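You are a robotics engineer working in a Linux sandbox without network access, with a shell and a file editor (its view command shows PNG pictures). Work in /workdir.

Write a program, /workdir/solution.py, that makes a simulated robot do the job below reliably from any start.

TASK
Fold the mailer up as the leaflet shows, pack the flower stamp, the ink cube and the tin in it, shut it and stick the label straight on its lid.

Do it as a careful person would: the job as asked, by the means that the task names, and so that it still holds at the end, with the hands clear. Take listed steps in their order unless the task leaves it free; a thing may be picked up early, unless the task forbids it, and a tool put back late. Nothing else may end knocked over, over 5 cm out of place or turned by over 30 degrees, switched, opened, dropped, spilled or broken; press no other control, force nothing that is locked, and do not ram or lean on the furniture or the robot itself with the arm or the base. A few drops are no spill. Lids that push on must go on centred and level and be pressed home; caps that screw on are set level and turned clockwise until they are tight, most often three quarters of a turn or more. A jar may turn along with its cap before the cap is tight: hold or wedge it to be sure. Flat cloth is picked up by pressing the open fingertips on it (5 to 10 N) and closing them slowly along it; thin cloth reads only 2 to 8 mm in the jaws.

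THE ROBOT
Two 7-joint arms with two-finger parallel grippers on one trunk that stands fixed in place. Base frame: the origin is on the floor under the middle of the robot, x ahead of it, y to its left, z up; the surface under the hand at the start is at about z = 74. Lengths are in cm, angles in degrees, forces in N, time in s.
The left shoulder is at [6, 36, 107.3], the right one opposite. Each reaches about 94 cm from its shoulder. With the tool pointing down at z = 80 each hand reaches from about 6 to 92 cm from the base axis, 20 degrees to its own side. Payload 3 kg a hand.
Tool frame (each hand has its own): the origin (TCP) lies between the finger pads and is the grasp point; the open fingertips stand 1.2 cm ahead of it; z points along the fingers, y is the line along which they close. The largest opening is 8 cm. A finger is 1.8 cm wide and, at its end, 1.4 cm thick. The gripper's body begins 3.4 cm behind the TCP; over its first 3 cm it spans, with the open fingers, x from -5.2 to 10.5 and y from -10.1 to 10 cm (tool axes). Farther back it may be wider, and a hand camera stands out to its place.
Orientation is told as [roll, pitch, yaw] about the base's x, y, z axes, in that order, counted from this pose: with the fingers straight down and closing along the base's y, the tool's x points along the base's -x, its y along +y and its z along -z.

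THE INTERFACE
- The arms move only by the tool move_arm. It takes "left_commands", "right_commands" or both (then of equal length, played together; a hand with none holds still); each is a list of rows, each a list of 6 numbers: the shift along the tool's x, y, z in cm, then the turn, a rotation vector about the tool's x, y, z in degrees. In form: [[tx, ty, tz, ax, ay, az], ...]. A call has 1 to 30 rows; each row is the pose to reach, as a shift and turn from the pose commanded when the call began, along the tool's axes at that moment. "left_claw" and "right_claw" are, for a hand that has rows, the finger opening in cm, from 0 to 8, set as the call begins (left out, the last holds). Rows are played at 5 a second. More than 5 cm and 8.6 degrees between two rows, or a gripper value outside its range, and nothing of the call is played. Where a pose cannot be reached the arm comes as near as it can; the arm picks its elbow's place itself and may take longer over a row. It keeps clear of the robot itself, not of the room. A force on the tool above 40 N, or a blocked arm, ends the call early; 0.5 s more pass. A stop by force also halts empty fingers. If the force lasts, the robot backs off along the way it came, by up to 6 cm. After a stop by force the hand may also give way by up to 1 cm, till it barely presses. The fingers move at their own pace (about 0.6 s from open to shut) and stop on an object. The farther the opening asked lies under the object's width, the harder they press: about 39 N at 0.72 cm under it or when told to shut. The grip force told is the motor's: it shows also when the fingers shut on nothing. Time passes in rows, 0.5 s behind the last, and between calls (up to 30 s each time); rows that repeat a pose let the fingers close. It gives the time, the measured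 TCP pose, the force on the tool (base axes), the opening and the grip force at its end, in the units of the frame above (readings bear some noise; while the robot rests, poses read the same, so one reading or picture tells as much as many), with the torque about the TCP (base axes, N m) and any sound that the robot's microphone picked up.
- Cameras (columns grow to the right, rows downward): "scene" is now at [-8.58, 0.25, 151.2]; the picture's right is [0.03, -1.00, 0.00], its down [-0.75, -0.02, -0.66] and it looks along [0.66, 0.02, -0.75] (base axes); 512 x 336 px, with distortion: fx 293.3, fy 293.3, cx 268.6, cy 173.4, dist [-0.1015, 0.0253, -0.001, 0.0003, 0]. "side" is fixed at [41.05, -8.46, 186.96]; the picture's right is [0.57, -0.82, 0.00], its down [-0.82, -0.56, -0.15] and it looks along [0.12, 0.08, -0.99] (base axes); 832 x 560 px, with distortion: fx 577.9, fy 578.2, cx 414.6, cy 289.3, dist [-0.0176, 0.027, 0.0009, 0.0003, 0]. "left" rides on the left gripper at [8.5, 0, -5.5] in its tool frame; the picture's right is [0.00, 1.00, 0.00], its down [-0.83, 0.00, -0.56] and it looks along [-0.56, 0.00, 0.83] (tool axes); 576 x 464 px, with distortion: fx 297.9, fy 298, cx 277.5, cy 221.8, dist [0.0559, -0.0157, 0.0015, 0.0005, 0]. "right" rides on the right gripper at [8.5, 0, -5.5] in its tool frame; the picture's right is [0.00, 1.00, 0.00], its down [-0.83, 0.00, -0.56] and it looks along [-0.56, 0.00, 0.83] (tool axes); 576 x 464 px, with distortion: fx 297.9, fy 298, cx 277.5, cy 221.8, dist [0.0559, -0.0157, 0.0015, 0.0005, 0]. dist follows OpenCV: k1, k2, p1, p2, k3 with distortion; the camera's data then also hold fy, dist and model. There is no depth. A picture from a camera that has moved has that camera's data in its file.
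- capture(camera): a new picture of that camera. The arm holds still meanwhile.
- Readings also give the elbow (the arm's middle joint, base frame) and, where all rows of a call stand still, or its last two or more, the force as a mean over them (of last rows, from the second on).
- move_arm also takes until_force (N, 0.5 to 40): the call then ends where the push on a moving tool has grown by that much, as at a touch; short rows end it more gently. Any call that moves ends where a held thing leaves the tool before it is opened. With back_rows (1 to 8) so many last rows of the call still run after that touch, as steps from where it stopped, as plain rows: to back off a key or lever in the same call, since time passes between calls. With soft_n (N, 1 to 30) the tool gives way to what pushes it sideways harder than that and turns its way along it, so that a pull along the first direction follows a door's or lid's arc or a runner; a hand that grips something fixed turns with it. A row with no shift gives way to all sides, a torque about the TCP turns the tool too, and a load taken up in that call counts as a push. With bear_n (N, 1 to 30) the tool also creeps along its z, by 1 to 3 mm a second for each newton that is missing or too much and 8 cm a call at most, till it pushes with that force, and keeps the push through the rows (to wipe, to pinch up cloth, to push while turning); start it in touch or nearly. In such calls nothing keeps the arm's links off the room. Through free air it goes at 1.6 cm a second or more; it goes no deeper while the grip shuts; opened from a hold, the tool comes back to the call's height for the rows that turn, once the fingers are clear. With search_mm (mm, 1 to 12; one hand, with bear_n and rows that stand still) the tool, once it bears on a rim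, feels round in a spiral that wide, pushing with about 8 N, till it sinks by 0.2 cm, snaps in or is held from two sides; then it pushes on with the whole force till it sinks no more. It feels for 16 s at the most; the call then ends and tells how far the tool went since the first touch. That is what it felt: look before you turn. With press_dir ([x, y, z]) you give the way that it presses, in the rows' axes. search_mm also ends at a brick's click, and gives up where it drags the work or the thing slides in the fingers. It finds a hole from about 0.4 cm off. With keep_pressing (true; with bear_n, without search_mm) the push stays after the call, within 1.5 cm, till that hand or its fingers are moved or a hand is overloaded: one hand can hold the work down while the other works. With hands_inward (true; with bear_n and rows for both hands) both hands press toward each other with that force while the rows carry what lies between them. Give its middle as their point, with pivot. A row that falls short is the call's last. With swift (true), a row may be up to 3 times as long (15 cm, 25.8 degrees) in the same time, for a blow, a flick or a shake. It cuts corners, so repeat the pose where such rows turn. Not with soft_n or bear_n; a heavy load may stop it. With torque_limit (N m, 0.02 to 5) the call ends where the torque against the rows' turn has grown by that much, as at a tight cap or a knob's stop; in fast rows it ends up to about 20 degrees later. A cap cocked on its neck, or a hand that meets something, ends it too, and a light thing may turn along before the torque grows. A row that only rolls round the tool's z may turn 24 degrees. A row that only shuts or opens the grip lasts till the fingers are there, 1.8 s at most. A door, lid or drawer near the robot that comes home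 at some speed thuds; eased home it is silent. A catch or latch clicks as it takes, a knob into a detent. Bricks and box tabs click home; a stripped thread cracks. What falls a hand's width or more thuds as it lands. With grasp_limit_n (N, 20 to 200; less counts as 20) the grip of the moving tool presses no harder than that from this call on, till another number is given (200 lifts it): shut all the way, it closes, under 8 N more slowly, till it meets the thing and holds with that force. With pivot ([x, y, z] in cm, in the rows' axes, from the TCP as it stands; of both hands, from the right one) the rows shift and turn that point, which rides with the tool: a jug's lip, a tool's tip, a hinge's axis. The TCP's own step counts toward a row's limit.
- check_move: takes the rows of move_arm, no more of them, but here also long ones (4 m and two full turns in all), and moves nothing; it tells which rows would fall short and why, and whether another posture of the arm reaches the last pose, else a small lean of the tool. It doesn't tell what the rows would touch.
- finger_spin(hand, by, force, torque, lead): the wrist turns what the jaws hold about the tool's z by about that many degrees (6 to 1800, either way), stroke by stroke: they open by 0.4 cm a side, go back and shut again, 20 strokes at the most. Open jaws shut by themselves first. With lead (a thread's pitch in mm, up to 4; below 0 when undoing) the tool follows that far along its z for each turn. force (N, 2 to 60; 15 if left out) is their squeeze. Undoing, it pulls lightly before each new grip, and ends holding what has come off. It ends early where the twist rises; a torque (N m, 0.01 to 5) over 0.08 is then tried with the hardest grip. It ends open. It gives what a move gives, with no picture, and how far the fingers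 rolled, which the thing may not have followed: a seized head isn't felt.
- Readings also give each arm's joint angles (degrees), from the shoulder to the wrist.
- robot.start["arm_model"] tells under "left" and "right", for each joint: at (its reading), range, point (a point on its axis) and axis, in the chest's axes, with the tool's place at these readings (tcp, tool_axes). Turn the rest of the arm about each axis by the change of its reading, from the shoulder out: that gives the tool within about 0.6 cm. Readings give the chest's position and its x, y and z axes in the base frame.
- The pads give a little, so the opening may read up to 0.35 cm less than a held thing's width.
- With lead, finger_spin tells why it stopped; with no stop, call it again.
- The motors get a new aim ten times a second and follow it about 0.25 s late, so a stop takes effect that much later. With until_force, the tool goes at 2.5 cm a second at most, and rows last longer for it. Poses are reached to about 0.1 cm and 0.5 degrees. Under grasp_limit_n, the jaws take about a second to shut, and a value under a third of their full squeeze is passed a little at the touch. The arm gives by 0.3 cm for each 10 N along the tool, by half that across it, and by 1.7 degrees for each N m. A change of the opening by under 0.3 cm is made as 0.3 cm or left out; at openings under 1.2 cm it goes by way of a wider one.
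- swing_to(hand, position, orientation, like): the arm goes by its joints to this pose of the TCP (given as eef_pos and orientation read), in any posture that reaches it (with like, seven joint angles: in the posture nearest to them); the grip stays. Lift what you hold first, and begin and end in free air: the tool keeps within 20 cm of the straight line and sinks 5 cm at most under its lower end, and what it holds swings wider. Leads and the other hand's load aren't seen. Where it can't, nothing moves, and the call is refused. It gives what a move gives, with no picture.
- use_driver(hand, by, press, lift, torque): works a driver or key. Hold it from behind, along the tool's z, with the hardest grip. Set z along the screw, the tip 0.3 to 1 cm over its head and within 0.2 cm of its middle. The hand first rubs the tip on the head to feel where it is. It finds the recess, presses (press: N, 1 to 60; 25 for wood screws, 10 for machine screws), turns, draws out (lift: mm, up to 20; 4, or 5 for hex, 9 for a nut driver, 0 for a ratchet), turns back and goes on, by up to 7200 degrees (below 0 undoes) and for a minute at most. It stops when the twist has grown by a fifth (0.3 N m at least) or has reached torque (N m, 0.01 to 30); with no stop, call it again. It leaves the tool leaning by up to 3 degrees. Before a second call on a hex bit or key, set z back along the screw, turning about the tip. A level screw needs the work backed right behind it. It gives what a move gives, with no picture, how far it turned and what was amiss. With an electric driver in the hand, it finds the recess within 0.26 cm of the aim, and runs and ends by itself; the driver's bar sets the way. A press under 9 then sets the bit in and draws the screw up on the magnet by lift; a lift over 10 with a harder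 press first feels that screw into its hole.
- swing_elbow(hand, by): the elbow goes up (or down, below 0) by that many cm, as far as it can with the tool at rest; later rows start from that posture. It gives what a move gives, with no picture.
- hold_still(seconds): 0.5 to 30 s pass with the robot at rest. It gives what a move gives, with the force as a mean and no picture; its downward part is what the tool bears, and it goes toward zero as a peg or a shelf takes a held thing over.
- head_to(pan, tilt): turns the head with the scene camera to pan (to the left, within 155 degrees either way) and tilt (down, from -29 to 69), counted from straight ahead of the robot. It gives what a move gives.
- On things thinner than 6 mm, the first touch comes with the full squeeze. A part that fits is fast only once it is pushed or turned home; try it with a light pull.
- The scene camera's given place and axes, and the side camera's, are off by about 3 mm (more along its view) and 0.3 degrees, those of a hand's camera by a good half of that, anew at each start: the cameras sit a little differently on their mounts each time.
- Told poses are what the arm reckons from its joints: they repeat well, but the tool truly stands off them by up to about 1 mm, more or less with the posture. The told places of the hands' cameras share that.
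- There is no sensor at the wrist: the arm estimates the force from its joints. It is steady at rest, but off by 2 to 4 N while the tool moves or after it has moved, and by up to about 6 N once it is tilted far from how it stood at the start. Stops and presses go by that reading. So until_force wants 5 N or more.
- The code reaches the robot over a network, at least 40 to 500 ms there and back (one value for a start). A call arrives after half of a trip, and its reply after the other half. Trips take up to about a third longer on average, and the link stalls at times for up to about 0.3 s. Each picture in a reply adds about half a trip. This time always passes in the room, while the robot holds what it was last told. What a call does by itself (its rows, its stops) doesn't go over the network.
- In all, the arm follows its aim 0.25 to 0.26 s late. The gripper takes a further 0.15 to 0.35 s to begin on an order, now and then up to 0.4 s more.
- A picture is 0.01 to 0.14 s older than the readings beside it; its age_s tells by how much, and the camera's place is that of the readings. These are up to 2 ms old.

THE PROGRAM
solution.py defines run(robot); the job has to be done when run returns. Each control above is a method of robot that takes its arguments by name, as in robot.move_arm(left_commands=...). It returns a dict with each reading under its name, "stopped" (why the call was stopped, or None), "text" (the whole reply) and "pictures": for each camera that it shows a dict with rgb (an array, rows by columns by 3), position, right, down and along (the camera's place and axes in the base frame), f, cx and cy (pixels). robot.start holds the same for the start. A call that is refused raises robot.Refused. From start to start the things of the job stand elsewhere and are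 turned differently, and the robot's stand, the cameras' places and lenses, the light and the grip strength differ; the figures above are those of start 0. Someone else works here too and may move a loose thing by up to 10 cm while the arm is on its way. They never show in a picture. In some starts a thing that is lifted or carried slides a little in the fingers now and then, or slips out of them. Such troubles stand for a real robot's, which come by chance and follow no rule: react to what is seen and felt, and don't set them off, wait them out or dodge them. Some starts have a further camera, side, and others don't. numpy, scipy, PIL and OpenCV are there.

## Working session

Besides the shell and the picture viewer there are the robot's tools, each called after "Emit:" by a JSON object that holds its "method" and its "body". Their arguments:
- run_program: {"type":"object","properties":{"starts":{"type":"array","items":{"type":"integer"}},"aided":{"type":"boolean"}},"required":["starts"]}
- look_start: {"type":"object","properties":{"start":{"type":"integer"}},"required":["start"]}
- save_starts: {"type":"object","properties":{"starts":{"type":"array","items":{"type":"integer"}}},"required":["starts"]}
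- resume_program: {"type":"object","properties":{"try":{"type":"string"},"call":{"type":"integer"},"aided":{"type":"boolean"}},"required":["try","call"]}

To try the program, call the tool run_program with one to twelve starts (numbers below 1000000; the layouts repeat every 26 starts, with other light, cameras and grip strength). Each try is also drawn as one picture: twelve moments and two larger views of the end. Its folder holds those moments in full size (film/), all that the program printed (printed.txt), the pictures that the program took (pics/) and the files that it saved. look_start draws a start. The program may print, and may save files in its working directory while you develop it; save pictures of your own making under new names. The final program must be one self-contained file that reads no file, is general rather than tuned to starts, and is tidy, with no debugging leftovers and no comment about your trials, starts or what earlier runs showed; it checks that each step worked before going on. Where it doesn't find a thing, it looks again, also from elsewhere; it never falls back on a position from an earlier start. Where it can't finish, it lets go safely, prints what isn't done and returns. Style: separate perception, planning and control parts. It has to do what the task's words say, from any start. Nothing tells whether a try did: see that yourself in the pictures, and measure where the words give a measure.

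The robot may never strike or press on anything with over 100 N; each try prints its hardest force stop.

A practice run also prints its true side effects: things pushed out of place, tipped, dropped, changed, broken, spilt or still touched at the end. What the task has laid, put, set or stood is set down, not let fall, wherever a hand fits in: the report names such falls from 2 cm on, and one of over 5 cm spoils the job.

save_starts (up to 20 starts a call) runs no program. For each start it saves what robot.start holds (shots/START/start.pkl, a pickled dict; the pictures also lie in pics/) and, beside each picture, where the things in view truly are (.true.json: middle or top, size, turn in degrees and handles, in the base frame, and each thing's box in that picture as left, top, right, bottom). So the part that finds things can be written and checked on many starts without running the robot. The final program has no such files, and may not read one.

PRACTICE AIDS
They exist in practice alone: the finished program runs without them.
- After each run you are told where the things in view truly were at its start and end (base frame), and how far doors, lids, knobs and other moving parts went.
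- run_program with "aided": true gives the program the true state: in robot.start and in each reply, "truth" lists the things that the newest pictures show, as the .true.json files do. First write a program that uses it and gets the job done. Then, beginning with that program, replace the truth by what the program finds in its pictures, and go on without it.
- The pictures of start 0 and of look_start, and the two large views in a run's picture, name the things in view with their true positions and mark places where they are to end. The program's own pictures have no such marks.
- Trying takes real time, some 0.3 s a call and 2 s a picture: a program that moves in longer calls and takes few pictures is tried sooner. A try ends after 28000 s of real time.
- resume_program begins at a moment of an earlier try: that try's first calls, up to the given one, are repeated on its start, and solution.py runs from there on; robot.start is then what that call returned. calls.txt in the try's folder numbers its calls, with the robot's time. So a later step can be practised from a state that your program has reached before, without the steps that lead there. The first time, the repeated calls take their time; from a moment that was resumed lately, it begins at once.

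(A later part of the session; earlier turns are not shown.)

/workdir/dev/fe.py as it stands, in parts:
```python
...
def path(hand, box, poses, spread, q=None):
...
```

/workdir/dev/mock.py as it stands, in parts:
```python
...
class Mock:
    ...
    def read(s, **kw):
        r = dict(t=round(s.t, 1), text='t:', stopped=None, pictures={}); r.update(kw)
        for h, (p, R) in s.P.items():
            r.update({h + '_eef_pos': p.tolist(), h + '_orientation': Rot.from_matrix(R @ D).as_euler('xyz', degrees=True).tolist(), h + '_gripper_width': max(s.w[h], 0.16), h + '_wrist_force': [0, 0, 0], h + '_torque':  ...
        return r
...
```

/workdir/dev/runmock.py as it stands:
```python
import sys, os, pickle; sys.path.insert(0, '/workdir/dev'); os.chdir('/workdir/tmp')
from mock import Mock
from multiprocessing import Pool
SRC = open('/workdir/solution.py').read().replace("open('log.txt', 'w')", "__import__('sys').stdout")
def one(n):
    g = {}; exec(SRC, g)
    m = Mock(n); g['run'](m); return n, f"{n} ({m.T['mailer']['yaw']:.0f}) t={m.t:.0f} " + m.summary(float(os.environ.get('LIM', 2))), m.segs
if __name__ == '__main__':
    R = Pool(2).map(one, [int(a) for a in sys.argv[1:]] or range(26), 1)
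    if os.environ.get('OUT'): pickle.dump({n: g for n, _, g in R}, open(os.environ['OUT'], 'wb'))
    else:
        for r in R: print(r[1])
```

```bash
cd /workdir; sed -n 58,284p src/bd_poses.py
```

```text
def front_lift(box):
    """For the flat blank as it lies: the hand that lifts the front wall, the other hand's hold on the base, and
    on_edge(out, height), which puts the lifting fingertip that far from the crease and that high."""
    worker = 'right' if box.R[1, 1] > -0.05 else 'left'
    outward, ahead, _ = box.R.T @ (OUTWARD[worker] * Y)
    x = 5.0 * np.sign(outward) if abs(outward) > 0.5 else -3.0 * np.sign(box.R[0, 0])
    hold = standing(tool((x - 4.5 * outward, 3.4, 0), Y, (-14 * outward, 30), at=(FINGER, 0, TIP)), 0, CARD + 1)

    def on_edge(out, height):
        lean = np.interp(out, [1.0, 4.0], [17, 0]) * vec(outward, min(1.3 * ahead, 0))
        pose = tool((x, -DEPTH - out, height), -Y, lean, at=(-FINGER, 0, TIP))
        return pose.shifted(-THICK * abs(np.sin(np.radians(lean[0]))) * Z)

    return worker, hold, on_edge


def front_grip(lean):
    """Pinches the front wall and holds it upright."""
    return tool((5.0, -DEPTH, HEIGHT - 1.2), X, (lean, 0))


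def carried_base(grip, angle):
    """The grip on the front wall, with the base folded up from the back wall by that angle."""
    return grip.turned(FRONT_CREASE, X, 0.7 * angle).turned(BACK_CREASE, X, -angle)


def back_hold():
    return standing(tool((-9.0, 11.5, 0), Y, (-3, 33), at=(FINGER, 0, TIP)), 0, CARD + 1)


def flap_hold(hand):
    """On the left the hand keeps off the lid's wing, on the right it keeps off the feeder."""
    s = SIDE[hand]
    return standing(tool((-18.5 if hand == 'left' else 17.0, -1.0, 0), s * X, (s * 12, 0), at=(FINGER, 0, TIP)), 5.5, CARD + 1)


def front_push(angle, opening):
    """The outside of a finger against the front wall. Open jaws keep the hand off the back wall."""
    a = np.radians(angle)
    radius, under = np.interp(angle, [70, 100], [FRONT, 5.0]), np.interp(angle, [70, 100], [1.1, 0])
    return tool((4.0, -DEPTH - radius * np.cos(a), radius * np.sin(a) - under + CARD), X, (10, 0),
                at=(0, -opening / 2 - THICK, TIP))


def behind_tuck(angle):
    """Fingers behind the far end of the back wall, lid and tuck flap, while these are still in one plane."""
    a = np.radians(angle)
    return tool((3.0, DEPTH + 23.4 * np.cos(a), 23.4 * np.sin(a) - 2.6), Y, (0, np.interp(angle, [55, 85], [0, 48])),
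                at=(-FINGER, 0, TIP))


def back_push(angle):
    point = on_panel({'back': angle}, 'back', 3.0, DEPTH + 5.3, -CARD / 2)
    return tool(point, Y, (0, np.interp(angle, [86, 148], [48, 5])), at=(-FINGER, 0, TIP))


def down_the_back():
    """Slides the fingertips down behind the upright lid. They cross its creases aslant, or they would catch in them."""
    zigzag = (0.1, -2.5), (0.3, 2), (0.86, -3.5), (1, 0)
    return [between(behind_tuck(85), back_push(84), share, 'right').shifted(x * X) for share, x in zigzag]


def ear_push(hand, wall, angle):
    """A finger behind an ear that is folded by `angle`. At the back the hand leans past the lid's wing.
    The finger first slides toward the crease: else it tips the wall over till the ear's edge jams on the flap."""
    s, name = SIDE[hand], f'{hand} {wall} ear'

    def along(*values):
        return np.interp(angle, [-16, 0, 25, 50, 70, 95, 125, 150], values)

    if wall == 'back':
        skew, radius = along(93, 93, 86, 74, 62, 52, 38, 20), along(5.1, 5.1, 4.7, 4.3, 4.2, 4.2, 4.4, 4.6)
        outward, ahead = along(28, 28, 31, 33, 34, 34, 29, 14), along(-5, 1, 3, 0, -2, -3, -6, -10)
    else:
        skew, radius = along(-38, -36, -30, -24, -18, -12, -10, -10), along(4.4, 4.4, 3.8, 3.5, 3.8, 4.3, 4.6, 4.7)
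        outward, ahead = along(6, 6, 8, 10, 10, 12, 14, 15), along(-6, -6, -6, -4, -2, 0, 2, 4)
    panel = panel_poses({wall: along(84, 84, 84, 84, 84, 84, 82, 79), name: angle})[name]
    point = panel @ vec(s * (EAR_X + radius), (1 if wall == 'back' else -1) * (DEPTH + 2.4), 0)
    pose = tool((*point[:2], 2.4), turn(Z, s * skew) @ -Y, (s * outward, ahead), at=(0, -s * EAR_OPENING / 2, TIP))
    inward = unit(panel.R[:, 2] * (1, 1, 0))
    return pose.shifted(-FINGER * abs(inward @ pose.R[:, 0]) * inward)


def behind_wing(hand, angle):
    """A finger behind the lid's flat wing, with the back wall at that angle."""
    s = SIDE[hand]
    point = on_panel({'back': angle}, f'{hand} wing', s * 11.8, 19.5, -CARD / 2)
    return tool(point, s * X, (s * 35, 0), at=(0, -s * 4.0, TIP))


def before_front(hand, gap, height=4.2):
    s = SIDE[hand]
    return tool((s * 7.0, -DEPTH - gap, height), -Y, at=(-FINGER, -s * EAR_OPENING / 2, TIP))


def wall_finger(hand, out, height, opening=0.0, lean=0.0, across=THICK):
    """Jaws across a side wall, with the corner of the fingertips that lies `across` inward of the
    inner pad at that distance from the middle and that height."""
    s = SIDE[hand]
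    return tool((s * out, -1.0, height), -Y, (s * lean, 0), at=(0, s * (opening / 2 + across), TIP))


def behind_side(hand, out, height, opening, lean=0.0):
    """Jaws across a side wall, the outer pad against its outside."""
    return wall_finger(hand, out + CARD / 2, height, opening, lean, -opening)


def side_push(hand, angle):
    a = np.radians(angle)
    return behind_side(hand, WIDTH + 5.3 * np.cos(a), 5.3 * np.sin(a), 5.0, 40)


def inner_grip(hand, angle, depth):
    """Pinches a side's inner wall that far from its edge, with the outer wall raised by that angle (from 4 on)."""
    def inner_wall(outer):
        folds = {f'{hand} outer': outer, f'{hand} top': 6, f'{hand} inner': 80 - 0.8 * (outer - 4)}
        return panel_poses(folds)[f'{hand} inner']

    grip = tool(inner_wall(4) @ vec(SIDE[hand] * (FLAP_EDGE - depth), -1.0, CARD / 2), -Y)
    return inner_wall(angle) @ inner_wall(4).inverse() @ grip


def unbending_way(hand):
    """A deep pinch on the inner wall that turns it from sloping outward to past upright, and presses the outer wall down."""
    def grip(outer, slope):
        folds = {f'{hand} outer': outer, f'{hand} inner': slope - outer}
        return tool(on_panel(folds, f'{hand} inner', s * (FLAP_EDGE - DEEP_PINCH), -1.0), -Y, (s * (90 - slope), 0))

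    s = SIDE[hand]
    return [grip(outer, slope) for outer, slope in np.linspace((28, 48), (5, 100), 10)]


def wall_hold(hand):
    """Fingertips over the outer corner of a finished side wall's top, where they can't slip into the box and
    leave the lid's way free. The hand is turned clear of the lid's wing."""
    s = SIDE[hand]
    return tool((s * (WIDTH + CARD / 2), -3.7, SIDE_TOP + 1), turn(Z, -s * 24) @ (s * X), (s * 37, 0), at=(0, 0, TIP))


def off_wall(hand):
    """On the way from that hold. A hand that went on leaning would fold its arm up against the shoulder."""
    return righted(wall_hold(hand).shifted(vec(SIDE[hand] * 6, 0, 4)), 0.55)


def searching_pose(near, box):
    """The left hand's camera over a point, with the hand within reach and clear of the upright lid."""
    pose = looking(near, vec(-0.6, 0.8, 0), 24, 26)
    return pose.shifted(vec(max(46 - pose.p[0], 0), max(box.p[1] + 22 - pose.p[1], 0), 0))


def item_grip(name, item, crosswise):
    """The left hand's easiest grip on a thing or, if the thing allows it, the one crosswise to that.
    Close to its shoulder the arm reaches only with the hand leaning outward."""
    outward = (item.p - (*SHOULDER['left'], 0)) * (1, 1, 0)
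    lean = np.clip(2.5 * (31.5 - np.linalg.norm(outward)), 0, 20)
    facing = outward if lean > 0 else vec(-0.8, 0.6, 0)
    cameras = sorted((turn(Z, item.yaw + 90 + a) @ X for a in range(0, 360, ITEMS[name].period)), key=lambda v: -v @ facing)
    across = [camera for camera in cameras if crosswise and abs(camera @ cameras[0]) < 0.3]
    return tool(item.p - 1.1 * Z, (across or cameras)[0], lean * unit(outward)[:2], at=(0, 0, TIP))


def beside_box(height):
    """From here a hand passes in front of the lid's wing into the box."""
    return tool((-25.5, -3.5, height), -Y, at=(0, 0, TIP))


def in_box(name):
    """Holds a thing over its place, as low as the walls let the hand come. At the back it leans off the lid."""
    x, y = ITEMS[name].place
    return tool((x, y, 2.2), -Y, (0, -9), at=(0, 0, TIP)) if y > 0 else tool((x, y, 1.95), -Y, at=(0, 0, TIP))


def over_base(point):
    return abs(point[0]) < WIDTH and abs(point[1]) < DEPTH


def wing_push(hand, angle):
    """A finger behind a wing of the upright lid, which gives way a little."""
    s, a = SIDE[hand], np.radians(angle)
    give = np.interp(angle, [0, 20, 50, 90, 120, 150], [0, 0.8, 0.6, 0, -0.4, -1.0])
    radius = np.interp(angle, [0, 60, 90, 120], [4.3, 4.3, 4.6, 4.3])
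    point = vec(s * (WING_X + radius * np.cos(a)), DEPTH - radius * np.sin(a) - give, HEIGHT + 5.5)
    return tool(point, -Y, (s * 75, 0), at=(FINGER * np.interp(angle, [70, 110], [1, -1]), -s * THICK, TIP))


def on_tuck(hand, lid, tuck, lean, along=TUCK, across=-0.05):
    """Shut jaws on the tuck flap, `along` from its crease. The fingertips touch it `across` behind their middle."""
    s = SIDE[hand]
    point = on_panel({'back': 90, 'lid': lid, 'tuck': tuck}, 'tuck', s * 3.3, 23.51 + along, -CARD / 2)
    return tool(point, s * X, (0, -lean), at=(0, -s * across, TIP))


def tilting_ways(hand, tuck):
    """Two ways for a tuck flap that is about flat. The first tilts the upright lid, the second ends on the flap's edge."""
    return ([on_tuck(hand, lid, tuck + max(lid / 5, 0), 0, TUCK - 1, -THICK) for lid in steps(-21, 27, 6)],
            [on_tuck(hand, 24, tuck + 4, 8)])


def creasing_way(hand, tuck):
    """Folds the tuck flap on from that angle, by pushing its edge toward the lid's hinge."""
    return [on_tuck(hand, *fold) for fold in CREASING if fold[1] > tuck + 8]


def opening_way(hand, lid, tuck):
    """The side of a finger against the tuck flap's edge. It raises a half shut lid so far that it springs back to upright."""
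    def against_edge(angle):
        lean, depth = np.interp(angle, [-30, 30, 55], [5, 16, 12]), np.interp(angle, [-30, 60], [2.0, 2.8])
        return on_tuck(hand, angle, tuck, lean, TUCK, THICK).backed(-depth).shifted(-2 * SIDE[hand] * X)

    return [righted(against_edge(lid).shifted(-1.2 * Y), 0.6), *map(against_edge, steps(lid, -32, 7))]


def tucking_ways(hand):
    """Three ways that lower the lid. On the first the fingertips fold the flap further, on the second they lead it inside
    the front wall. On the last they pass down outside that wall, while the gripper's body bears on the lid."""
    def poses(*folds):
        return [on_tuck(hand, *fold, THICK).shifted(0.25 * Y) for fold in folds]

    s = SIDE[hand]
    return (poses((15, 108, 10, 3.9), (20, 112, -5, 3.8), (30, 113, -20, 3.7), (38, 113, -13, 3.6), (46, 114, -7, 3.4)),
            poses((54, 116, -2, 3.2), (60, 116, 0, 3.0), (66, 112, 0, 2.8), (73, 103, 0, 2.7)),
            [tool((s * 3.3, -DEPTH - out, height), s * X, at=(0, -s * THICK, TIP))
             for out, height in ((-0.5, 6.55), (0.65, 6.5), (0.9, 5.3), (1.5, 3.8))])


def on_lid(hand, angle):
```

```bash
cd /workdir; python3 - <<'E'
import sys; sys.path.insert(0,'dev'); from sub import sub
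sub('a_geo','import numpy as np\nimport cv2\n','import cv2\nimport numpy as np\n')
E
./build all; time (OMP_NUM_THREADS=1 LIM=1.2 timeout 500 python3 dev/runmock.py 4 19 22 25 | tr ';' '\n' | grep -E "t=|laid|pinned|drawn|dabbed|stuck"); ./final; mkdir -p tmp/src_078; cp src/* tmp/src_078/; cp solution.py tmp/final_078.py; python3 -c "
import ast;ast.parse(open('solution.py').read())"; python3 -m pyflakes solution.py 2>&1 | head; grep -n -E "DEV|mock|trace|truth|open\(" solution.py
```

```text
4 (-95) t=874 placed:r.FOLD 0.4
19 (-81) t=902 to front:r.FOLD 0.7
22 (-118) t=869 free:l.board 0.9
25 (-84) t=839 pinched:r.wind 1.1
python3.13: No module named pyflakes
real	0m23.949s
user	0m44.859s
sys	0m2.202s
```

Emit:
{"method": "run_program", "body": {"starts": [1040,1044,1045,1046,1048,1052,1053,1056,1059,1060,1062,1065], "aided": false}}

```text
start 1040: the program ran to its end; ended at 917 s after 417 calls; force stops 1, the hardest at 40 N; side effects: none; picture: runs/078_start1040/film.png
truly, at the start (base frame, cm): mailer middle [57.5, -1.6, 74.1], turned -125.0 degrees; flower stamp middle [47.2, 45.4, 75.8], turned 29.0 degrees; mailer inside top [57.8, -1.8, 74.2], turned -125.0 degrees; ink cube middle [50.7, 37.8, 75.8], turned 19.0 degrees; tin middle [54.1, 30.3, 75.7], turned 25.0 degrees; label middle [63.3, -33.8, 81.5], turned -69.0 degrees; mailer lid middle [72.1, -11.8, 74.1], turned to 0.0 degrees (shut 90.0, open 0.0); mailer right lid wing middle [66.5, -20.1, 74.1], turned to 0.0 degrees (shut 90.0, open 0.0); mailer back wall middle [64.9, -6.7, 74.1], turned to -0.0 degrees (shut 90.0, open 0.0); mailer right back ear middle [58.5, -15.6, 74.1], turned to 0.0 degrees (shut 90.0, open 0.0); mailer tuck flap middle [79.1,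 -16.6, 74.1], turned to -0.0 degrees (shut 90.0, open 0.0); label feeder middle [67.3, -32.3, 77.7], turned -69.0 degrees; mailer left lid wing middle [78.0, -3.6, 74.1], turned to 0.0 degrees (shut 90.0, open 0.0); mailer left back ear middle [71.0, 2.4, 74.1], turned to 0.0 degrees (shut 90.0, open 0.0); mailer right outer wall middle [50.8, -11.2, 74.1], turned to -0.0 degrees (shut 90.0, open 0.0); mailer right wall top middle [48.9, -14.0, 74.1], turned to 0.0 degrees (shut 90.0, open 0.0)
truly, at the end (base frame, cm): mailer middle [46.6, 3.7, 74.1], turned -92.0 degrees; flower stamp middle [43.8, 1.5, 75.1], turned 88.0 degrees; mailer inside top [47.0, 3.7, 74.2], turned -92.0 degrees; ink cube middle [44.4, 6.7, 75.1], turned 86.0 degrees; label middle [46.9, 1.5, 80.2], turned -93.0 degrees; mailer lid middle [46.7, 3.7, 80.1], turned to 91.5 degrees (shut 90.0, open 0.0); mailer right wall top middle [46.3, -4.7, 80.3], turned to 87.2 degrees (shut 90.0, open 0.0); mailer right lid wing middle [46.3, -3.7, 77.8], turned to 98.1 degrees (shut 90.0, open 0.0); mailer back wall middle [52.4, 3.4, 77.2], turned to 90.6 degrees (shut 90.0, open 0.0); mailer left wall top middle [47.0, 12.1, 80.3], turned to 88.3 degrees (shut 90.0, open 0.0); mailer right inner wall middle [46.3, -4.4, 77.3], turned to 92.1 degrees (shut 90.0, open 0.0); mailer right outer wall middle [46.3, -4.9, 77.2], turned to 89.6 degrees (shut 90.0, open 0.0); mailer right back ear middle [49.5, -4.8, 77.0], turned to 89.5 degrees (shut 90.0, open 0.0); mailer tuck flap middle [41.0, 3.9, 77.1], turned to 88.1 degrees (shut 90.0, open 0.0); mailer front wall middle [40.7, 3.9, 77.2], turned to 89.6 degrees (shut 90.0, open 0.0); mailer right front ear middle [43.0, -4.5, 77.1], turned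 to 89.5 degrees (shut 90.0, open 0.0)
truly, parts that move: mailer lid turns from 90 (shut) to 0 (open) degrees: 0 at the start, -5.7 to 91.5 on the way, 91.5 at the end; mailer right lid wing turns from 90 (shut) to 0 (open) degrees: 0 at the start, -1.3 to 167.7 on the way, 98.1 at the end; mailer back wall turns from 90 (shut) to 0 (open) degrees: -0 at the start, -0 to 144.8 on the way, 90.6 at the end; mailer right back ear turns from 90 (shut) to 0 (open) degrees: 0 at the start, -8.9 to 155.9 on the way, 89.5 at the end; mailer tuck flap turns from 90 (shut) to 0 (open) degrees: -0 at the start, -0 to 113.7 on the way, 88.1 at the end; mailer left lid wing turns from 90 (shut) to 0 (open) degrees: 0 at the start, 0 to 166.1 on the way, 96.9 at the end; mailer left back ear turns from 90 (shut) to 0 (open) degrees: 0 at the start, -8.9 to 151.4 on the way, 89.5 at the end; mailer right outer wall turns from 90 (shut) to 0 (open) degrees: -0 at the start, -7.1 to 90.4 on the way, 89.6 at the end
The mailer is folded, packed, shut and labelled.

start 1044: the program ran to its end; ended at 941 s after 428 calls; force stops 0; side effects: none; picture: runs/078_start1044/film.png
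truly, at the start (base frame, cm): mailer middle [54.6, -9.7, 74.1], turned -95.0 degrees; flower stamp middle [54.9, 19.7, 75.8], turned 156.0 degrees; mailer inside top [55.0, -9.8, 74.2], turned -95.0 degrees; ink cube middle [58.8, 27.0, 75.8], turned 146.0 degrees; tin middle [62.7, 34.3, 75.7], turned 152.0 degrees; label middle [62.4, -38.6, 81.5], turned -98.0 degrees; mailer right back ear middle [62.4, -21.4, 74.1], turned to 0.0 degrees (shut 90.0, open 0.0); mailer back wall middle [63.5, -10.5, 74.1], turned to -0.0 degrees (shut 90.0, open 0.0); mailer right lid wing middle [71.6, -21.3, 74.1], turned to 0.0 degrees (shut 90.0, open 0.0); mailer right outer wall middle [53.6, -21.4, 74.1], turned to -0.0 degrees (shut 90.0, open 0.0); project board middle [58.8, 27.0, 74.4], turned 152.0 degrees; mailer right wall top middle [53.3, -24.7, 74.1], turned to 0.0 degrees (shut 90.0, open 0.0); mailer lid middle [72.3, -11.3, 74.1], turned to -0.0 degrees (shut 90.0, open 0.0); mailer right inner wall middle [53.0, -28.0, 74.1], turned to 0.0 degrees (shut 90.0, open 0.0); label feeder middle [66.6, -39.2, 77.7], turned -98.0 degrees; mailer right front ear middle [44.9, -19.9, 74.1], turned to -0.0 degrees (shut 90.0, open 0.0)
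truly, at the end (base frame, cm): mailer middle [46.9, 1.0, 74.1], turned -90.0 degrees; flower stamp middle [44.3, -1.2, 75.1], turned -90.0 degrees; mailer inside top [47.3, 1.0, 74.2], turned -90.0 degrees; ink cube middle [44.7, 4.3, 75.1], turned 176.0 degrees; tin middle [48.7, 1.7, 75.0], turned -168.0 degrees; label middle [47.4, -0.8, 80.2], turned -91.0 degrees; mailer lid middle [47.0, 1.0, 80.1], turned to 91.5 degrees (shut 90.0, open 0.0); mailer right wall top middle [46.9, -7.3, 80.3], turned to 85.1 degrees (shut 90.0, open 0.0); mailer right lid wing middle [46.9, -6.3, 77.8], turned to 99.2 degrees (shut 90.0, open 0.0); mailer back wall middle [52.8, 1.0, 77.2], turned to 90.6 degrees (shut 90.0, open 0.0); mailer left wall top middle [47.0, 9.4, 80.3], turned to 86.5 degrees (shut 90.0, open 0.0); mailer right inner wall middle [46.9, -7.1, 77.3], turned to 94.2 degrees (shut 90.0, open 0.0); mailer right outer wall middle [46.9, -7.6, 77.2], turned to 89.6 degrees (shut 90.0, open 0.0); mailer tuck flap middle [41.3, 1.1, 77.1], turned to 88.1 degrees (shut 90.0, open 0.0); mailer front wall middle [41.1, 1.1, 77.2], turned to 89.6 degrees (shut 90.0, open 0.0); mailer right front ear middle [43.6, -7.3, 77.1], turned to 89.5 degrees (shut 90.0, open 0.0)
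truly, parts that move: mailer right back ear turns from 90 (shut) to 0 (open) degrees: 0 at the start, -8.7 to 156.8 on the way, 89.5 at the end; mailer back wall turns from 90 (shut) to 0 (open) degrees: -0 at the start, -0 to 144.7 on the way, 90.6 at the end; mailer right lid wing turns from 90 (shut) to 0 (open) degrees: 0 at the start, -0.2 to 169.5 on the way, 99.2 at the end; mailer right outer wall turns from 90 (shut) to 0 (open) degrees: -0 at the start, -2.7 to 90.4 on the way, 89.6 at the end; mailer right wall top turns from 90 (shut) to 0 (open) degrees: 0 at the start, -3.8 to 88.7 on the way, 85.1 at the end; mailer lid turns from 90 (shut) to 0 (open) degrees: -0 at the start, -6 to 91.5 on the way, 91.5 at the end; mailer right inner wall turns from 90 (shut) to 0 (open) degrees: 0 at the start, 0 to 141.7 on the way, 94.2 at the end; mailer right front ear turns from 90 (shut) to 0 (open) degrees: -0 at the start, -8 to 157.4 on the way, 89.5 at the end
The mailer is folded, packed, shut and labelled.

start 1045: the program ran to its end; ended at 929 s after 409 calls; force stops 0; side effects: none; picture: runs/078_start1045/film.png
truly, at the start (base frame, cm): mailer middle [54.8, -21.4, 74.1], turned -13.0 degrees; flower stamp middle [63.0, 15.7, 75.8], turned -111.0 degrees; mailer inside top [54.9, -21.0, 74.2], turned -13.0 degrees; ink cube middle [55.4, 19.2, 75.8], turned -121.0 degrees; tin middle [47.9, 22.7, 75.7], turned -115.0 degrees; label middle [59.8, -49.3, 81.5], turned -66.0 degrees; mailer front wall middle [52.7, -30.1, 74.1], turned to 0.0 degrees (shut 90.0, open 0.0); mailer left front ear middle [42.1, -27.5, 74.1], turned to -0.0 degrees (shut 90.0, open 0.0); mailer right front ear middle [63.4, -32.5,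 74.1], turned to -0.0 degrees (shut 90.0, open 0.0); mailer left outer wall middle [43.4, -18.8, 74.1], turned to -0.0 degrees (shut 90.0, open 0.0); mailer right outer wall middle [66.2, -24.1, 74.1], turned to -0.0 degrees (shut 90.0, open 0.0); label feeder middle [63.8, -47.6, 77.7], turned -66.0 degrees; mailer left wall top middle [40.1, -18.0, 74.1], turned to 0.0 degrees (shut 90.0, open 0.0); mailer right wall top middle [69.4, -24.9, 74.1], turned to 0.0 degrees (shut 90.0, open 0.0); mailer back wall middle [56.8, -12.7, 74.1], turned to -0.0 degrees (shut 90.0, open 0.0); mailer left inner wall middle [36.9, -17.3, 74.1], turned to 0.0 degrees (shut 90.0, open 0.0)
truly, at the end (base frame, cm): mailer middle [46.9, -0.5, 74.1], turned -91.0 degrees; flower stamp middle [44.0, -2.7, 75.1], turned -90.0 degrees; mailer inside top [47.3, -0.6, 74.2], turned -91.0 degrees; ink cube middle [44.3, 2.6, 75.1], turned -90.0 degrees; tin middle [48.6, 0.2, 75.0], turned -75.0 degrees; label middle [47.3, -2.6, 80.2], turned -91.0 degrees; mailer lid middle [46.9, -0.5, 80.1], turned to 91.5 degrees (shut 90.0, open 0.0); mailer right wall top middle [46.8, -8.9, 80.3], turned to 85.9 degrees (shut 90.0, open 0.0); mailer right lid wing middle [46.8, -7.9, 77.8], turned to 98.7 degrees (shut 90.0, open 0.0); mailer back wall middle [52.7, -0.6, 77.2], turned to 90.6 degrees (shut 90.0, open 0.0); mailer left wall top middle [47.0, 7.8, 80.3], turned to 87.6 degrees (shut 90.0, open 0.0); mailer right inner wall middle [46.8, -8.6, 77.3], turned to 93.5 degrees (shut 90.0, open 0.0); mailer right outer wall middle [46.8, -9.1, 77.2], turned to 89.6 degrees (shut 90.0, open 0.0); mailer right back ear middle [50.0, -8.9, 77.0], turned to 89.5 degrees (shut 90.0, open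 0.0); mailer tuck flap middle [41.2, -0.5, 77.1], turned to 88.1 degrees (shut 90.0, open 0.0); mailer front wall middle [41.0, -0.5, 77.2], turned to 89.6 degrees (shut 90.0, open 0.0)
truly, parts that move: mailer front wall turns from 90 (shut) to 0 (open) degrees: 0 at the start, 0 to 146.8 on the way, 89.6 at the end; mailer left front ear turns from 90 (shut) to 0 (open) degrees: -0 at the start, -12.2 to 154.9 on the way, 89.5 at the end; mailer right front ear turns from 90 (shut) to 0 (open) degrees: -0 at the start, -12.2 to 162.3 on the way, 89.5 at the end; mailer left outer wall turns from 90 (shut) to 0 (open) degrees: -0 at the start, -0.4 to 90.5 on the way, 89.6 at the end; mailer right outer wall turns from 90 (shut) to 0 (open) degrees: -0 at the start, -2.8 to 90.5 on the way, 89.6 at the end; mailer left wall top turns from 90 (shut) to 0 (open) degrees: 0 at the start, -3.1 to 90.8 on the way, 87.6 at the end; mailer right wall top turns from 90 (shut) to 0 (open) degrees: 0 at the start, -3.8 to 89.6 on the way, 85.9 at the end; mailer back wall turns from 90 (shut) to 0 (open) degrees: -0 at the start, -0 to 147.9 on the way, 90.6 at the end
The mailer is folded, packed, shut and labelled.

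start 1046: the program ran to its end; ended at 939 s after 416 calls; force stops 1, the hardest at 40 N; side effects: none; picture: runs/078_start1046/film.png
truly, at the start (base frame, cm): mailer middle [49.6, 0.4, 74.1], turned -91.0 degrees; flower stamp middle [62.3, 33.1, 75.8], turned -138.0 degrees; mailer inside top [50.0, 0.3, 74.2], turned -91.0 degrees; ink cube middle [57.2, 39.7, 75.8], turned -148.0 degrees; tin middle [52.1, 46.2, 75.7], turned -142.0 degrees; label middle [63.3, -27.2, 81.5], turned -63.0 degrees; mailer right outer wall middle [49.4, -11.3, 74.1], turned to -0.0 degrees (shut 90.0, open 0.0); mailer right wall top middle [49.4, -14.7, 74.1], turned to 0.0 degrees (shut 90.0, open 0.0); mailer right front ear middle [40.7, -10.4, 74.1], turned to -0.0 degrees (shut 90.0, open 0.0); mailer front wall middle [40.7, 0.5, 74.1], turned to 0.0 degrees (shut 90.0, open 0.0); mailer right back ear middle [58.3, -10.7, 74.1], turned to 0.0 degrees (shut 90.0, open 0.0); mailer right inner wall middle [49.3, -18.0, 74.1], turned to 0.0 degrees (shut 90.0, open 0.0); mailer back wall middle [58.6, 0.2, 74.1], turned to -0.0 degrees (shut 90.0, open 0.0); project board middle [57.2, 39.7, 74.4], turned -142.0 degrees; mailer left inner wall middle [49.9, 18.7, 74.1], turned to 0.0 degrees (shut 90.0, open 0.0); mailer left outer wall middle [49.8, 12.1, 74.1], turned to -0.0 degrees (shut 90.0, open 0.0)
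truly, at the end (base frame, cm): mailer middle [45.8, 10.2, 74.1], turned -89.0 degrees; flower stamp middle [43.1, 8.0, 75.1], turned -89.0 degrees; mailer inside top [46.2, 10.2, 74.2], turned -89.0 degrees; ink cube middle [43.3, 13.5, 75.1], turned -89.0 degrees; tin middle [47.6, 11.1, 75.0], turned -101.0 degrees; label middle [46.3, 8.1, 80.2], turned -90.0 degrees; mailer lid middle [45.9, 10.2, 80.1], turned to 91.5 degrees (shut 90.0, open 0.0); mailer right wall top middle [45.9, 1.9, 80.3], turned to 87.1 degrees (shut 90.0, open 0.0); mailer right lid wing middle [45.9, 2.9, 77.8], turned to 99.1 degrees (shut 90.0, open 0.0); mailer back wall middle [51.6, 10.3, 77.2], turned to 90.6 degrees (shut 90.0, open 0.0); mailer left wall top middle [45.7, 18.6, 80.3], turned to 85.9 degrees (shut 90.0, open 0.0); mailer right inner wall middle [45.9, 2.2, 77.3], turned to 92.2 degrees (shut 90.0, open 0.0); mailer right outer wall middle [45.9, 1.6, 77.2], turned to 89.6 degrees (shut 90.0, open 0.0); mailer right back ear middle [49.1, 1.9, 77.0], turned to 89.5 degrees (shut 90.0, open 0.0); mailer tuck flap middle [40.2, 10.2, 77.1], turned to 88.1 degrees (shut 90.0, open 0.0); mailer front wall middle [39.9, 10.2, 77.2], turned to 89.6 degrees (shut 90.0, open 0.0)
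truly, parts that move: mailer right outer wall turns from 90 (shut) to 0 (open) degrees: -0 at the start, -1.4 to 90.6 on the way, 89.6 at the end; mailer right wall top turns from 90 (shut) to 0 (open) degrees: 0 at the start, -3.5 to 89.4 on the way, 87.1 at the end; mailer right front ear turns from 90 (shut) to 0 (open) degrees: -0 at the start, -12.3 to 163.2 on the way, 89.5 at the end; mailer front wall turns from 90 (shut) to 0 (open) degrees: 0 at the start, 0 to 146.9 on the way, 89.6 at the end; mailer right back ear turns from 90 (shut) to 0 (open) degrees: 0 at the start, -14.8 to 157 on the way, 89.5 at the end; mailer right inner wall turns from 90 (shut) to 0 (open) degrees: 0 at the start, 0 to 143 on the way, 92.2 at the end; mailer back wall turns from 90 (shut) to 0 (open) degrees: -0 at the start, -0 to 147.7 on the way, 90.6 at the end; mailer left inner wall turns from 90 (shut) to 0 (open) degrees: 0 at the start, 0 to 141.2 on the way, 93.3 at the end
The mailer is folded, packed, shut and labelled.

start 1048: the program ran to its end; ended at 993 s after 414 calls; force stops 0; side effects: none; picture: runs/078_start1048/film.png
truly, at the start (base frame, cm): mailer middle [49.5, -3.4, 74.1], turned -72.0 degrees; flower stamp middle [41.0, 23.3, 75.8], turned 99.0 degrees; mailer inside top [49.8, -3.3, 74.2], turned -72.0 degrees; ink cube middle [49.3, 24.0, 75.8], turned 89.0 degrees; tin middle [57.6, 24.8, 75.7], turned 95.0 degrees; label middle [58.1, -37.4, 81.5], turned -94.0 degrees; project board middle [49.3, 24.0, 74.4], turned 95.0 degrees; mailer left inner wall middle [43.9, 14.0, 74.1], turned to 0.0 degrees (shut 90.0, open 0.0); mailer left wall top middle [44.9, 10.9, 74.1], turned to 0.0 degrees (shut 90.0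, open 0.0); mailer left outer wall middle [45.9, 7.7, 74.1], turned to -0.0 degrees (shut 90.0, open 0.0); mailer left back ear middle [54.5, 9.7, 74.1], turned to 0.0 degrees (shut 90.0, open 0.0); mailer left front ear middle [37.7, 4.3, 74.1], turned to -0.0 degrees (shut 90.0, open 0.0); mailer right inner wall middle [55.1, -20.8, 74.1], turned to 0.0 degrees (shut 90.0, open 0.0); label feeder middle [62.4, -37.7, 77.7], turned -94.0 degrees; mailer right wall top middle [54.1, -17.7, 74.1], turned to 0.0 degrees (shut 90.0, open 0.0); mailer left lid wing middle [63.4, 11.7, 74.1], turned to 0.0 degrees (shut 90.0, open 0.0)
truly, at the end (base frame, cm): mailer middle [47.6, 2.8, 74.1], turned -91.0 degrees; flower stamp middle [45.2, 0.7, 75.1], turned 91.0 degrees; mailer inside top [48.0, 2.8, 74.2], turned -91.0 degrees; ink cube middle [45.1, 6.2, 75.1], turned 89.0 degrees; tin middle [49.5, 3.8, 75.0], turned 135.0 degrees; label middle [47.7, 0.8, 80.2], turned -91.0 degrees; mailer lid middle [47.7, 2.8, 80.1], turned to 91.5 degrees (shut 90.0, open 0.0); mailer right wall top middle [47.5, -5.6, 80.3], turned to 86.7 degrees (shut 90.0, open 0.0); mailer right lid wing middle [47.5, -4.6, 77.8], turned to 98.5 degrees (shut 90.0, open 0.0); mailer back wall middle [53.4, 2.7, 77.2], turned to 90.6 degrees (shut 90.0, open 0.0); mailer left wall top middle [47.7, 11.2, 80.3], turned to 87.1 degrees (shut 90.0, open 0.0); mailer right inner wall middle [47.5, -5.3, 77.3], turned to 92.6 degrees (shut 90.0, open 0.0); mailer right outer wall middle [47.5, -5.8, 77.2], turned to 89.6 degrees (shut 90.0, open 0.0); mailer right back ear middle [50.7, -5.6, 77.0], turned to 89.5 degrees (shut 90.0, open 0.0); mailer tuck flap middle [41.9, 2.9, 77.1],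 turned to 88.1 degrees (shut 90.0, open 0.0); mailer front wall middle [41.7, 2.9, 77.2], turned to 89.7 degrees (shut 90.0, open 0.0)
truly, parts that move: mailer left inner wall turns from 90 (shut) to 0 (open) degrees: 0 at the start, -0.1 to 136.8 on the way, 92.2 at the end; mailer left wall top turns from 90 (shut) to 0 (open) degrees: 0 at the start, -3.6 to 90.4 on the way, 87.1 at the end; mailer left outer wall turns from 90 (shut) to 0 (open) degrees: -0 at the start, -0.7 to 90.5 on the way, 89.6 at the end; mailer left back ear turns from 90 (shut) to 0 (open) degrees: 0 at the start, -8.4 to 149.8 on the way, 89.5 at the end; mailer left front ear turns from 90 (shut) to 0 (open) degrees: -0 at the start, -11 to 152.7 on the way, 89.5 at the end; mailer right inner wall turns from 90 (shut) to 0 (open) degrees: 0 at the start, 0 to 142.7 on the way, 92.6 at the end; mailer right wall top turns from 90 (shut) to 0 (open) degrees: 0 at the start, -3.4 to 90.6 on the way, 86.7 at the end; mailer left lid wing turns from 90 (shut) to 0 (open) degrees: 0 at the start, -1.3 to 169.2 on the way, 99.3 at the end
The mailer is folded, packed, shut and labelled.

start 1052: the program ran to its end; ended at 916 s after 409 calls; force stops 0; side effects: none; picture: runs/078_start1052/film.png
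truly, at the start (base frame, cm): mailer middle [49.5, 3.7, 74.1], turned 138.0 degrees; flower stamp middle [53.2, 31.7, 75.8], turned 64.0 degrees; mailer inside top [49.2, 3.4, 74.2], turned 138.0 degrees; ink cube middle [60.3, 27.5, 75.8], turned 54.0 degrees; tin middle [67.5, 23.3, 75.7], turned 60.0 degrees; label middle [53.0, -34.8, 81.5], turned -59.0 degrees; label feeder middle [56.7, -32.6, 77.7], turned -59.0 degrees; project board middle [60.3, 27.5, 74.4], turned 60.0 degrees; mailer left lid wing middle [45.1, -16.4, 74.1], turned to 0.0 degrees (shut 90.0, open 0.0); mailer left back ear middle [51.8, -10.2, 74.1], turned to 0.0 degrees (shut 90.0, open 0.0); mailer left inner wall middle [63.2, -8.5, 74.1], turned to 0.0 degrees (shut 90.0, open 0.0); mailer left wall top middle [60.7, -6.3, 74.1], turned to 0.0 degrees (shut 90.0, open 0.0); mailer left outer wall middle [58.2, -4.1, 74.1], turned to -0.0 degrees (shut 90.0, open 0.0); mailer right front ear middle [47.1, 17.5, 74.1], turned to -0.0 degrees (shut 90.0, open 0.0); mailer lid middle [37.7, -9.6, 74.1], turned to 0.0 degrees (shut 90.0, open 0.0); mailer back wall middle [43.6, -3.0, 74.1], turned to -0.0 degrees (shut 90.0, open 0.0)
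truly, at the end (base frame, cm): mailer middle [45.3, 8.7, 74.1], turned -90.0 degrees; flower stamp middle [42.8, 6.4, 75.1], turned 91.0 degrees; mailer inside top [45.7, 8.7, 74.2], turned -90.0 degrees; ink cube middle [43.1, 12.1, 75.1], turned 89.0 degrees; tin middle [47.2, 9.6, 75.0], turned 100.0 degrees; label middle [45.8, 6.5, 80.2], turned -91.0 degrees; mailer lid middle [45.4, 8.7, 80.1], turned to 91.5 degrees (shut 90.0, open 0.0); mailer right wall top middle [45.3, 0.3, 80.3], turned to 87.2 degrees (shut 90.0, open 0.0); mailer right lid wing middle [45.3, 1.3, 77.8], turned to 98.5 degrees (shut 90.0, open 0.0); mailer back wall middle [51.1, 8.7, 77.2], turned to 90.6 degrees (shut 90.0, open 0.0); mailer left wall top middle [45.4, 17.1, 80.3], turned to 86.8 degrees (shut 90.0, open 0.0); mailer right inner wall middle [45.3, 0.6, 77.3], turned to 92.1 degrees (shut 90.0, open 0.0); mailer right outer wall middle [45.3, 0.1, 77.2], turned to 89.6 degrees (shut 90.0, open 0.0); mailer right back ear middle [48.5, 0.3, 77.0], turned to 89.5 degrees (shut 90.0, open 0.0); mailer tuck flap middle [39.7, 8.8, 77.1], turned to 88.1 degrees (shut 90.0, open 0.0); mailer front wall middle [39.5, 8.8, 77.2], turned to 89.6 degrees (shut 90.0, open 0.0)
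truly, parts that move: mailer left lid wing turns from 90 (shut) to 0 (open) degrees: 0 at the start, 0 to 170.1 on the way, 98.9 at the end; mailer left back ear turns from 90 (shut) to 0 (open) degrees: 0 at the start, -10.5 to 150.6 on the way, 89.5 at the end; mailer left inner wall turns from 90 (shut) to 0 (open) degrees: 0 at the start, 0 to 137.1 on the way, 92.4 at the end; mailer left wall top turns from 90 (shut) to 0 (open) degrees: 0 at the start, -3.3 to 89.8 on the way, 86.8 at the end; mailer left outer wall turns from 90 (shut) to 0 (open) degrees: -0 at the start, -0.6 to 90.5 on the way, 89.6 at the end; mailer right front ear turns from 90 (shut) to 0 (open) degrees: -0 at the start, -13.2 to 158.3 on the way, 89.5 at the end; mailer lid turns from 90 (shut) to 0 (open) degrees: 0 at the start, -5.7 to 91.5 on the way, 91.5 at the end; mailer back wall turns from 90 (shut) to 0 (open) degrees: -0 at the start, -0 to 145.5 on the way, 90.6 at the end
The mailer is folded, packed, shut and labelled.

start 1053: the program ran to its end; ended at 968 s after 416 calls; force stops 1, the hardest at 40 N; side effects: none; picture: runs/078_start1053/film.png
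truly, at the start (base frame, cm): mailer middle [44.7, 11.9, 74.1], turned -105.0 degrees; flower stamp middle [37.9, 44.6, 75.8], turned 81.0 degrees; mailer inside top [45.1, 11.8, 74.2], turned -105.0 degrees; ink cube middle [46.0, 42.7, 75.8], turned 71.0 degrees; tin middle [54.1, 40.8, 75.7], turned 77.0 degrees; label middle [54.0, -21.4, 81.5], turned -111.0 degrees; mailer right lid wing middle [59.4, -2.5, 74.1], turned to 0.0 degrees (shut 90.0, open 0.0); mailer lid middle [61.9, 7.3, 74.1], turned to 0.0 degrees (shut 90.0, open 0.0); mailer right back ear middle [50.3, -0.9, 74.1], turned to 0.0 degrees (shut 90.0, open 0.0); mailer back wall middle [53.4, 9.6, 74.1], turned to -0.0 degrees (shut 90.0, open 0.0); mailer tuck flap middle [70.1, 5.0, 74.1], turned to -0.0 degrees (shut 90.0, open 0.0); project board middle [46.0, 42.7, 74.4], turned 77.0 degrees; mailer left lid wing middle [64.7, 17.0, 74.1], turned to 0.0 degrees (shut 90.0, open 0.0); mailer right outer wall middle [41.7, 0.6, 74.1], turned to -0.0 degrees (shut 90.0, open 0.0); mailer left inner wall middle [49.5, 29.6, 74.1], turned to 0.0 degrees (shut 90.0, open 0.0); mailer left back ear middle [56.1, 20.2, 74.1], turned to 0.0 degrees (shut 90.0, open 0.0)
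truly, at the end (base frame, cm): mailer middle [47.2, 17.1, 74.1], turned -92.0 degrees; flower stamp middle [44.3, 14.9, 75.1], turned 88.0 degrees; mailer inside top [47.6, 17.1, 74.2], turned -92.0 degrees; ink cube middle [45.0, 20.5, 75.1], turned 87.0 degrees; tin middle [49.0, 17.7, 75.0], turned 114.0 degrees; label middle [47.3, 15.2, 80.2], turned -92.0 degrees; mailer lid middle [47.2, 17.1, 80.1], turned to 91.5 degrees (shut 90.0, open 0.0); mailer right wall top middle [46.8, 8.7, 80.3], turned to 85.5 degrees (shut 90.0, open 0.0); mailer right lid wing middle [46.8, 9.7, 77.8], turned to 97.7 degrees (shut 90.0, open 0.0); mailer back wall middle [53.0, 16.8, 77.2], turned to 90.6 degrees (shut 90.0, open 0.0); mailer left wall top middle [47.5, 25.5, 80.3], turned to 85.7 degrees (shut 90.0, open 0.0); mailer right inner wall middle [46.8, 9.0, 77.3], turned to 93.9 degrees (shut 90.0, open 0.0); mailer right outer wall middle [46.8, 8.5, 77.2], turned to 89.6 degrees (shut 90.0, open 0.0); mailer tuck flap middle [41.5, 17.3, 77.1], turned to 88.1 degrees (shut 90.0, open 0.0); mailer front wall middle [41.3, 17.3, 77.2], turned to 89.4 degrees (shut 90.0, open 0.0); mailer right front ear middle [43.5, 8.9, 77.1], turned to 89.5 degrees (shut 90.0, open 0.0)
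truly, parts that move: mailer right lid wing turns from 90 (shut) to 0 (open) degrees: 0 at the start, -1.2 to 166.1 on the way, 97.7 at the end; mailer lid turns from 90 (shut) to 0 (open) degrees: 0 at the start, -5.3 to 91.5 on the way, 91.5 at the end; mailer right back ear turns from 90 (shut) to 0 (open) degrees: 0 at the start, -10 to 158.2 on the way, 89.5 at the end; mailer back wall turns from 90 (shut) to 0 (open) degrees: -0 at the start, -0 to 145.4 on the way, 90.6 at the end; mailer tuck flap turns from 90 (shut) to 0 (open) degrees: -0 at the start, -0 to 109.7 on the way, 88.1 at the end; mailer left lid wing turns from 90 (shut) to 0 (open) degrees: 0 at the start, 0 to 171.2 on the way, 100.7 at the end; mailer right outer wall turns from 90 (shut) to 0 (open) degrees: -0 at the start, -3.1 to 90.5 on the way, 89.6 at the end; mailer left inner wall turns from 90 (shut) to 0 (open) degrees: 0 at the start, 0 to 137.5 on the way, 93.5 at the end
The mailer is folded, packed, shut and labelled.

start 1056: the program ran to its end; ended at 1022 s after 424 calls; force stops 0; side effects: none; picture: runs/078_start1056/film.png
truly, at the start (base frame, cm): mailer middle [41.3, 7.2, 74.1], turned -102.0 degrees; flower stamp middle [45.6, 50.7, 75.8], turned -8.0 degrees; mailer inside top [41.7, 7.2, 74.2], turned -102.0 degrees; ink cube middle [43.8, 42.6, 75.8], turned -18.0 degrees; tin middle [42.0, 34.5, 75.7], turned -12.0 degrees; label middle [45.3, -25.3, 81.5], turned -67.0 degrees; mailer right lid wing middle [56.8, -6.4, 74.1], turned to 0.0 degrees (shut 90.0, open 0.0); mailer lid middle [58.7, 3.5, 74.1], turned to 0.0 degrees (shut 90.0, open 0.0); mailer right back ear middle [47.6, -5.3, 74.1], turned to 0.0 degrees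 (shut 90.0, open 0.0); mailer back wall middle [50.1, 5.4, 74.1], turned to -0.0 degrees (shut 90.0, open 0.0); mailer tuck flap middle [67.0, 1.7, 74.1], turned to -0.0 degrees (shut 90.0, open 0.0); project board middle [43.8, 42.6, 74.4], turned -12.0 degrees; mailer left lid wing middle [61.0, 13.4, 74.1], turned to 0.0 degrees (shut 90.0, open 0.0); mailer right outer wall middle [38.9, -4.2, 74.1], turned to -0.0 degrees (shut 90.0, open 0.0); label feeder middle [49.2, -23.7, 77.7], turned -67.0 degrees; mailer right wall top middle [38.2, -7.5, 74.1], turned to 0.0 degrees (shut 90.0, open 0.0)
truly, at the end (base frame, cm): mailer middle [46.0, 17.4, 74.1], turned -89.0 degrees; mailer inside top [46.4, 17.4, 74.2], turned -89.0 degrees; ink cube middle [43.5, 20.7, 75.1], turned 2.0 degrees; tin middle [47.8, 18.3, 75.0], turned 32.0 degrees; label middle [46.2, 15.2, 80.2], turned -89.0 degrees; mailer lid middle [46.0, 17.4, 80.1], turned to 91.5 degrees (shut 90.0, open 0.0); mailer right wall top middle [46.2, 9.0, 80.3], turned to 86.0 degrees (shut 90.0, open 0.0); mailer right lid wing middle [46.1, 10.0, 77.8], turned to 98.0 degrees (shut 90.0, open 0.0); mailer left wall top middle [45.8, 25.8, 80.3], turned to 86.4 degrees (shut 90.0, open 0.0); mailer back wall middle [51.8, 17.5, 77.2], turned to 90.6 degrees (shut 90.0, open 0.0); mailer right inner wall middle [46.2, 9.3, 77.3], turned to 93.3 degrees (shut 90.0, open 0.0); mailer right outer wall middle [46.2, 8.8, 77.2], turned to 89.6 degrees (shut 90.0, open 0.0); mailer right back ear middle [49.4, 9.1, 77.0], turned to 89.5 degrees (shut 90.0, open 0.0); mailer tuck flap middle [40.3, 17.3, 77.1], turned to 88.1 degrees (shut 90.0, open 0.0); mailer front wall middle [40.1, 17.3, 77.2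], turned to 89.6 degrees (shut 90.0, open 0.0); mailer right front ear middle [42.9, 9.0, 77.1], turned to 89.5 degrees (shut 90.0, open 0.0)
truly, parts that move: mailer right lid wing turns from 90 (shut) to 0 (open) degrees: 0 at the start, 0 to 168.4 on the way, 98 at the end; mailer lid turns from 90 (shut) to 0 (open) degrees: 0 at the start, -5.6 to 91.5 on the way, 91.5 at the end; mailer right back ear turns from 90 (shut) to 0 (open) degrees: 0 at the start, -12.8 to 156.3 on the way, 89.5 at the end; mailer back wall turns from 90 (shut) to 0 (open) degrees: -0 at the start, -0 to 146.7 on the way, 90.6 at the end; mailer tuck flap turns from 90 (shut) to 0 (open) degrees: -0 at the start, -0 to 113.1 on the way, 88.1 at the end; mailer left lid wing turns from 90 (shut) to 0 (open) degrees: 0 at the start, 0 to 169.3 on the way, 99.2 at the end; mailer right outer wall turns from 90 (shut) to 0 (open) degrees: -0 at the start, -2.5 to 90.7 on the way, 89.6 at the end; mailer right wall top turns from 90 (shut) to 0 (open) degrees: 0 at the start, -3.3 to 90 on the way, 86 at the end
The mailer is folded, packed, shut and labelled.

start 1059: the program ran to its end; ended at 1060 s after 430 calls; force stops 2, the hardest at 40 N; side effects: none; picture: runs/078_start1059/film.png
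truly, at the start (base frame, cm): mailer middle [41.1, -3.2, 74.1], turned -81.0 degrees; flower stamp middle [47.4, 25.3, 75.8], turned -105.0 degrees; mailer inside top [41.5, -3.2, 74.2], turned -81.0 degrees; ink cube middle [39.5, 27.9, 75.8], turned -115.0 degrees; tin middle [31.6, 30.6, 75.7], turned -109.0 degrees; label middle [44.8, -35.8, 81.5], turned -74.0 degrees; mailer right back ear middle [51.5, -12.6, 74.1], turned to 0.0 degrees (shut 90.0, open 0.0); mailer right lid wing middle [60.4, -10.3, 74.1], turned to 0.0 degrees (shut 90.0, open 0.0); mailer back wall middle [49.9, -1.8, 74.1], turned to -0.0 degrees (shut 90.0, open 0.0); mailer right outer wall middle [42.9, -14.8, 74.1], turned to -0.0 degrees (shut 90.0, open 0.0); mailer right wall top middle [43.5, -18.1, 74.1], turned to 0.0 degrees (shut 90.0, open 0.0); mailer lid middle [58.6, -0.4, 74.1], turned to -0.0 degrees (shut 90.0, open 0.0); mailer right inner wall middle [44.0, -21.3, 74.1], turned to 0.0 degrees (shut 90.0, open 0.0); mailer tuck flap middle [67.0, 1.0, 74.1], turned to -0.0 degrees (shut 90.0, open 0.0); mailer right front ear middle [34.1, -15.4, 74.1], turned to -0.0 degrees (shut 90.0, open 0.0); mailer left back ear middle [48.0, 9.0, 74.1], turned to 0.0 degrees (shut 90.0, open 0.0)
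truly, at the end (base frame, cm): mailer middle [47.3, 7.7, 74.1], turned -98.0 degrees; flower stamp middle [44.0, 6.1, 75.1], turned -98.0 degrees; mailer inside top [47.7, 7.7, 74.2], turned -98.0 degrees; ink cube middle [44.8, 11.3, 75.1], turned -99.0 degrees; tin middle [49.0, 8.3, 75.0], turned 74.0 degrees; label middle [47.1, 5.6, 80.2], turned -98.0 degrees; mailer lid middle [47.3, 7.7, 80.1], turned to 91.5 degrees (shut 90.0, open 0.0); mailer right wall top middle [46.2, -0.6, 80.3], turned to 85.1 degrees (shut 90.0, open 0.0); mailer right lid wing middle [46.3, 0.4, 77.8], turned to 98.1 degrees (shut 90.0, open 0.0); mailer back wall middle [53.1, 6.9, 77.2], turned to 90.6 degrees (shut 90.0, open 0.0); mailer left wall top middle [48.4, 16.0, 80.3], turned to 84.9 degrees (shut 90.0, open 0.0); mailer right inner wall middle [46.2, -0.3, 77.3], turned to 94.2 degrees (shut 90.0, open 0.0); mailer right outer wall middle [46.1, -0.8, 77.2], turned to 89.6 degrees (shut 90.0, open 0.0); mailer tuck flap middle [41.7, 8.5, 77.1], turned to 88.1 degrees (shut 90.0, open 0.0); mailer front wall middle [41.5, 8.5, 77.2], turned to 89.5 degrees (shut 90.0, open 0.0); mailer right front ear middle [42.9, -0.1, 77.1], turned to 89.5 degrees (shut 90.0, open 0.0)
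truly, parts that move: mailer right back ear turns from 90 (shut) to 0 (open) degrees: 0 at the start, -11.3 to 155.1 on the way, 89.5 at the end; mailer right lid wing turns from 90 (shut) to 0 (open) degrees: 0 at the start, -1.3 to 167.1 on the way, 98.1 at the end; mailer back wall turns from 90 (shut) to 0 (open) degrees: -0 at the start, -0 to 146 on the way, 90.6 at the end; mailer right outer wall turns from 90 (shut) to 0 (open) degrees: -0 at the start, -3.3 to 90.5 on the way, 89.6 at the end; mailer right wall top turns from 90 (shut) to 0 (open) degrees: 0 at the start, -3.5 to 89.2 on the way, 85.1 at the end; mailer lid turns from 90 (shut) to 0 (open) degrees: -0 at the start, -4.4 to 91.5 on the way, 91.5 at the end; mailer right inner wall turns from 90 (shut) to 0 (open) degrees: 0 at the start, 0 to 142.7 on the way, 94.2 at the end; mailer tuck flap turns from 90 (shut) to 0 (open) degrees: -0 at the start, -0 to 113.7 on the way, 88.1 at the end
The mailer is folded, packed, shut and labelled.

start 1060: the program ran to its end; ended at 967 s after 407 calls; force stops 0; side effects: none; picture: runs/078_start1060/film.png
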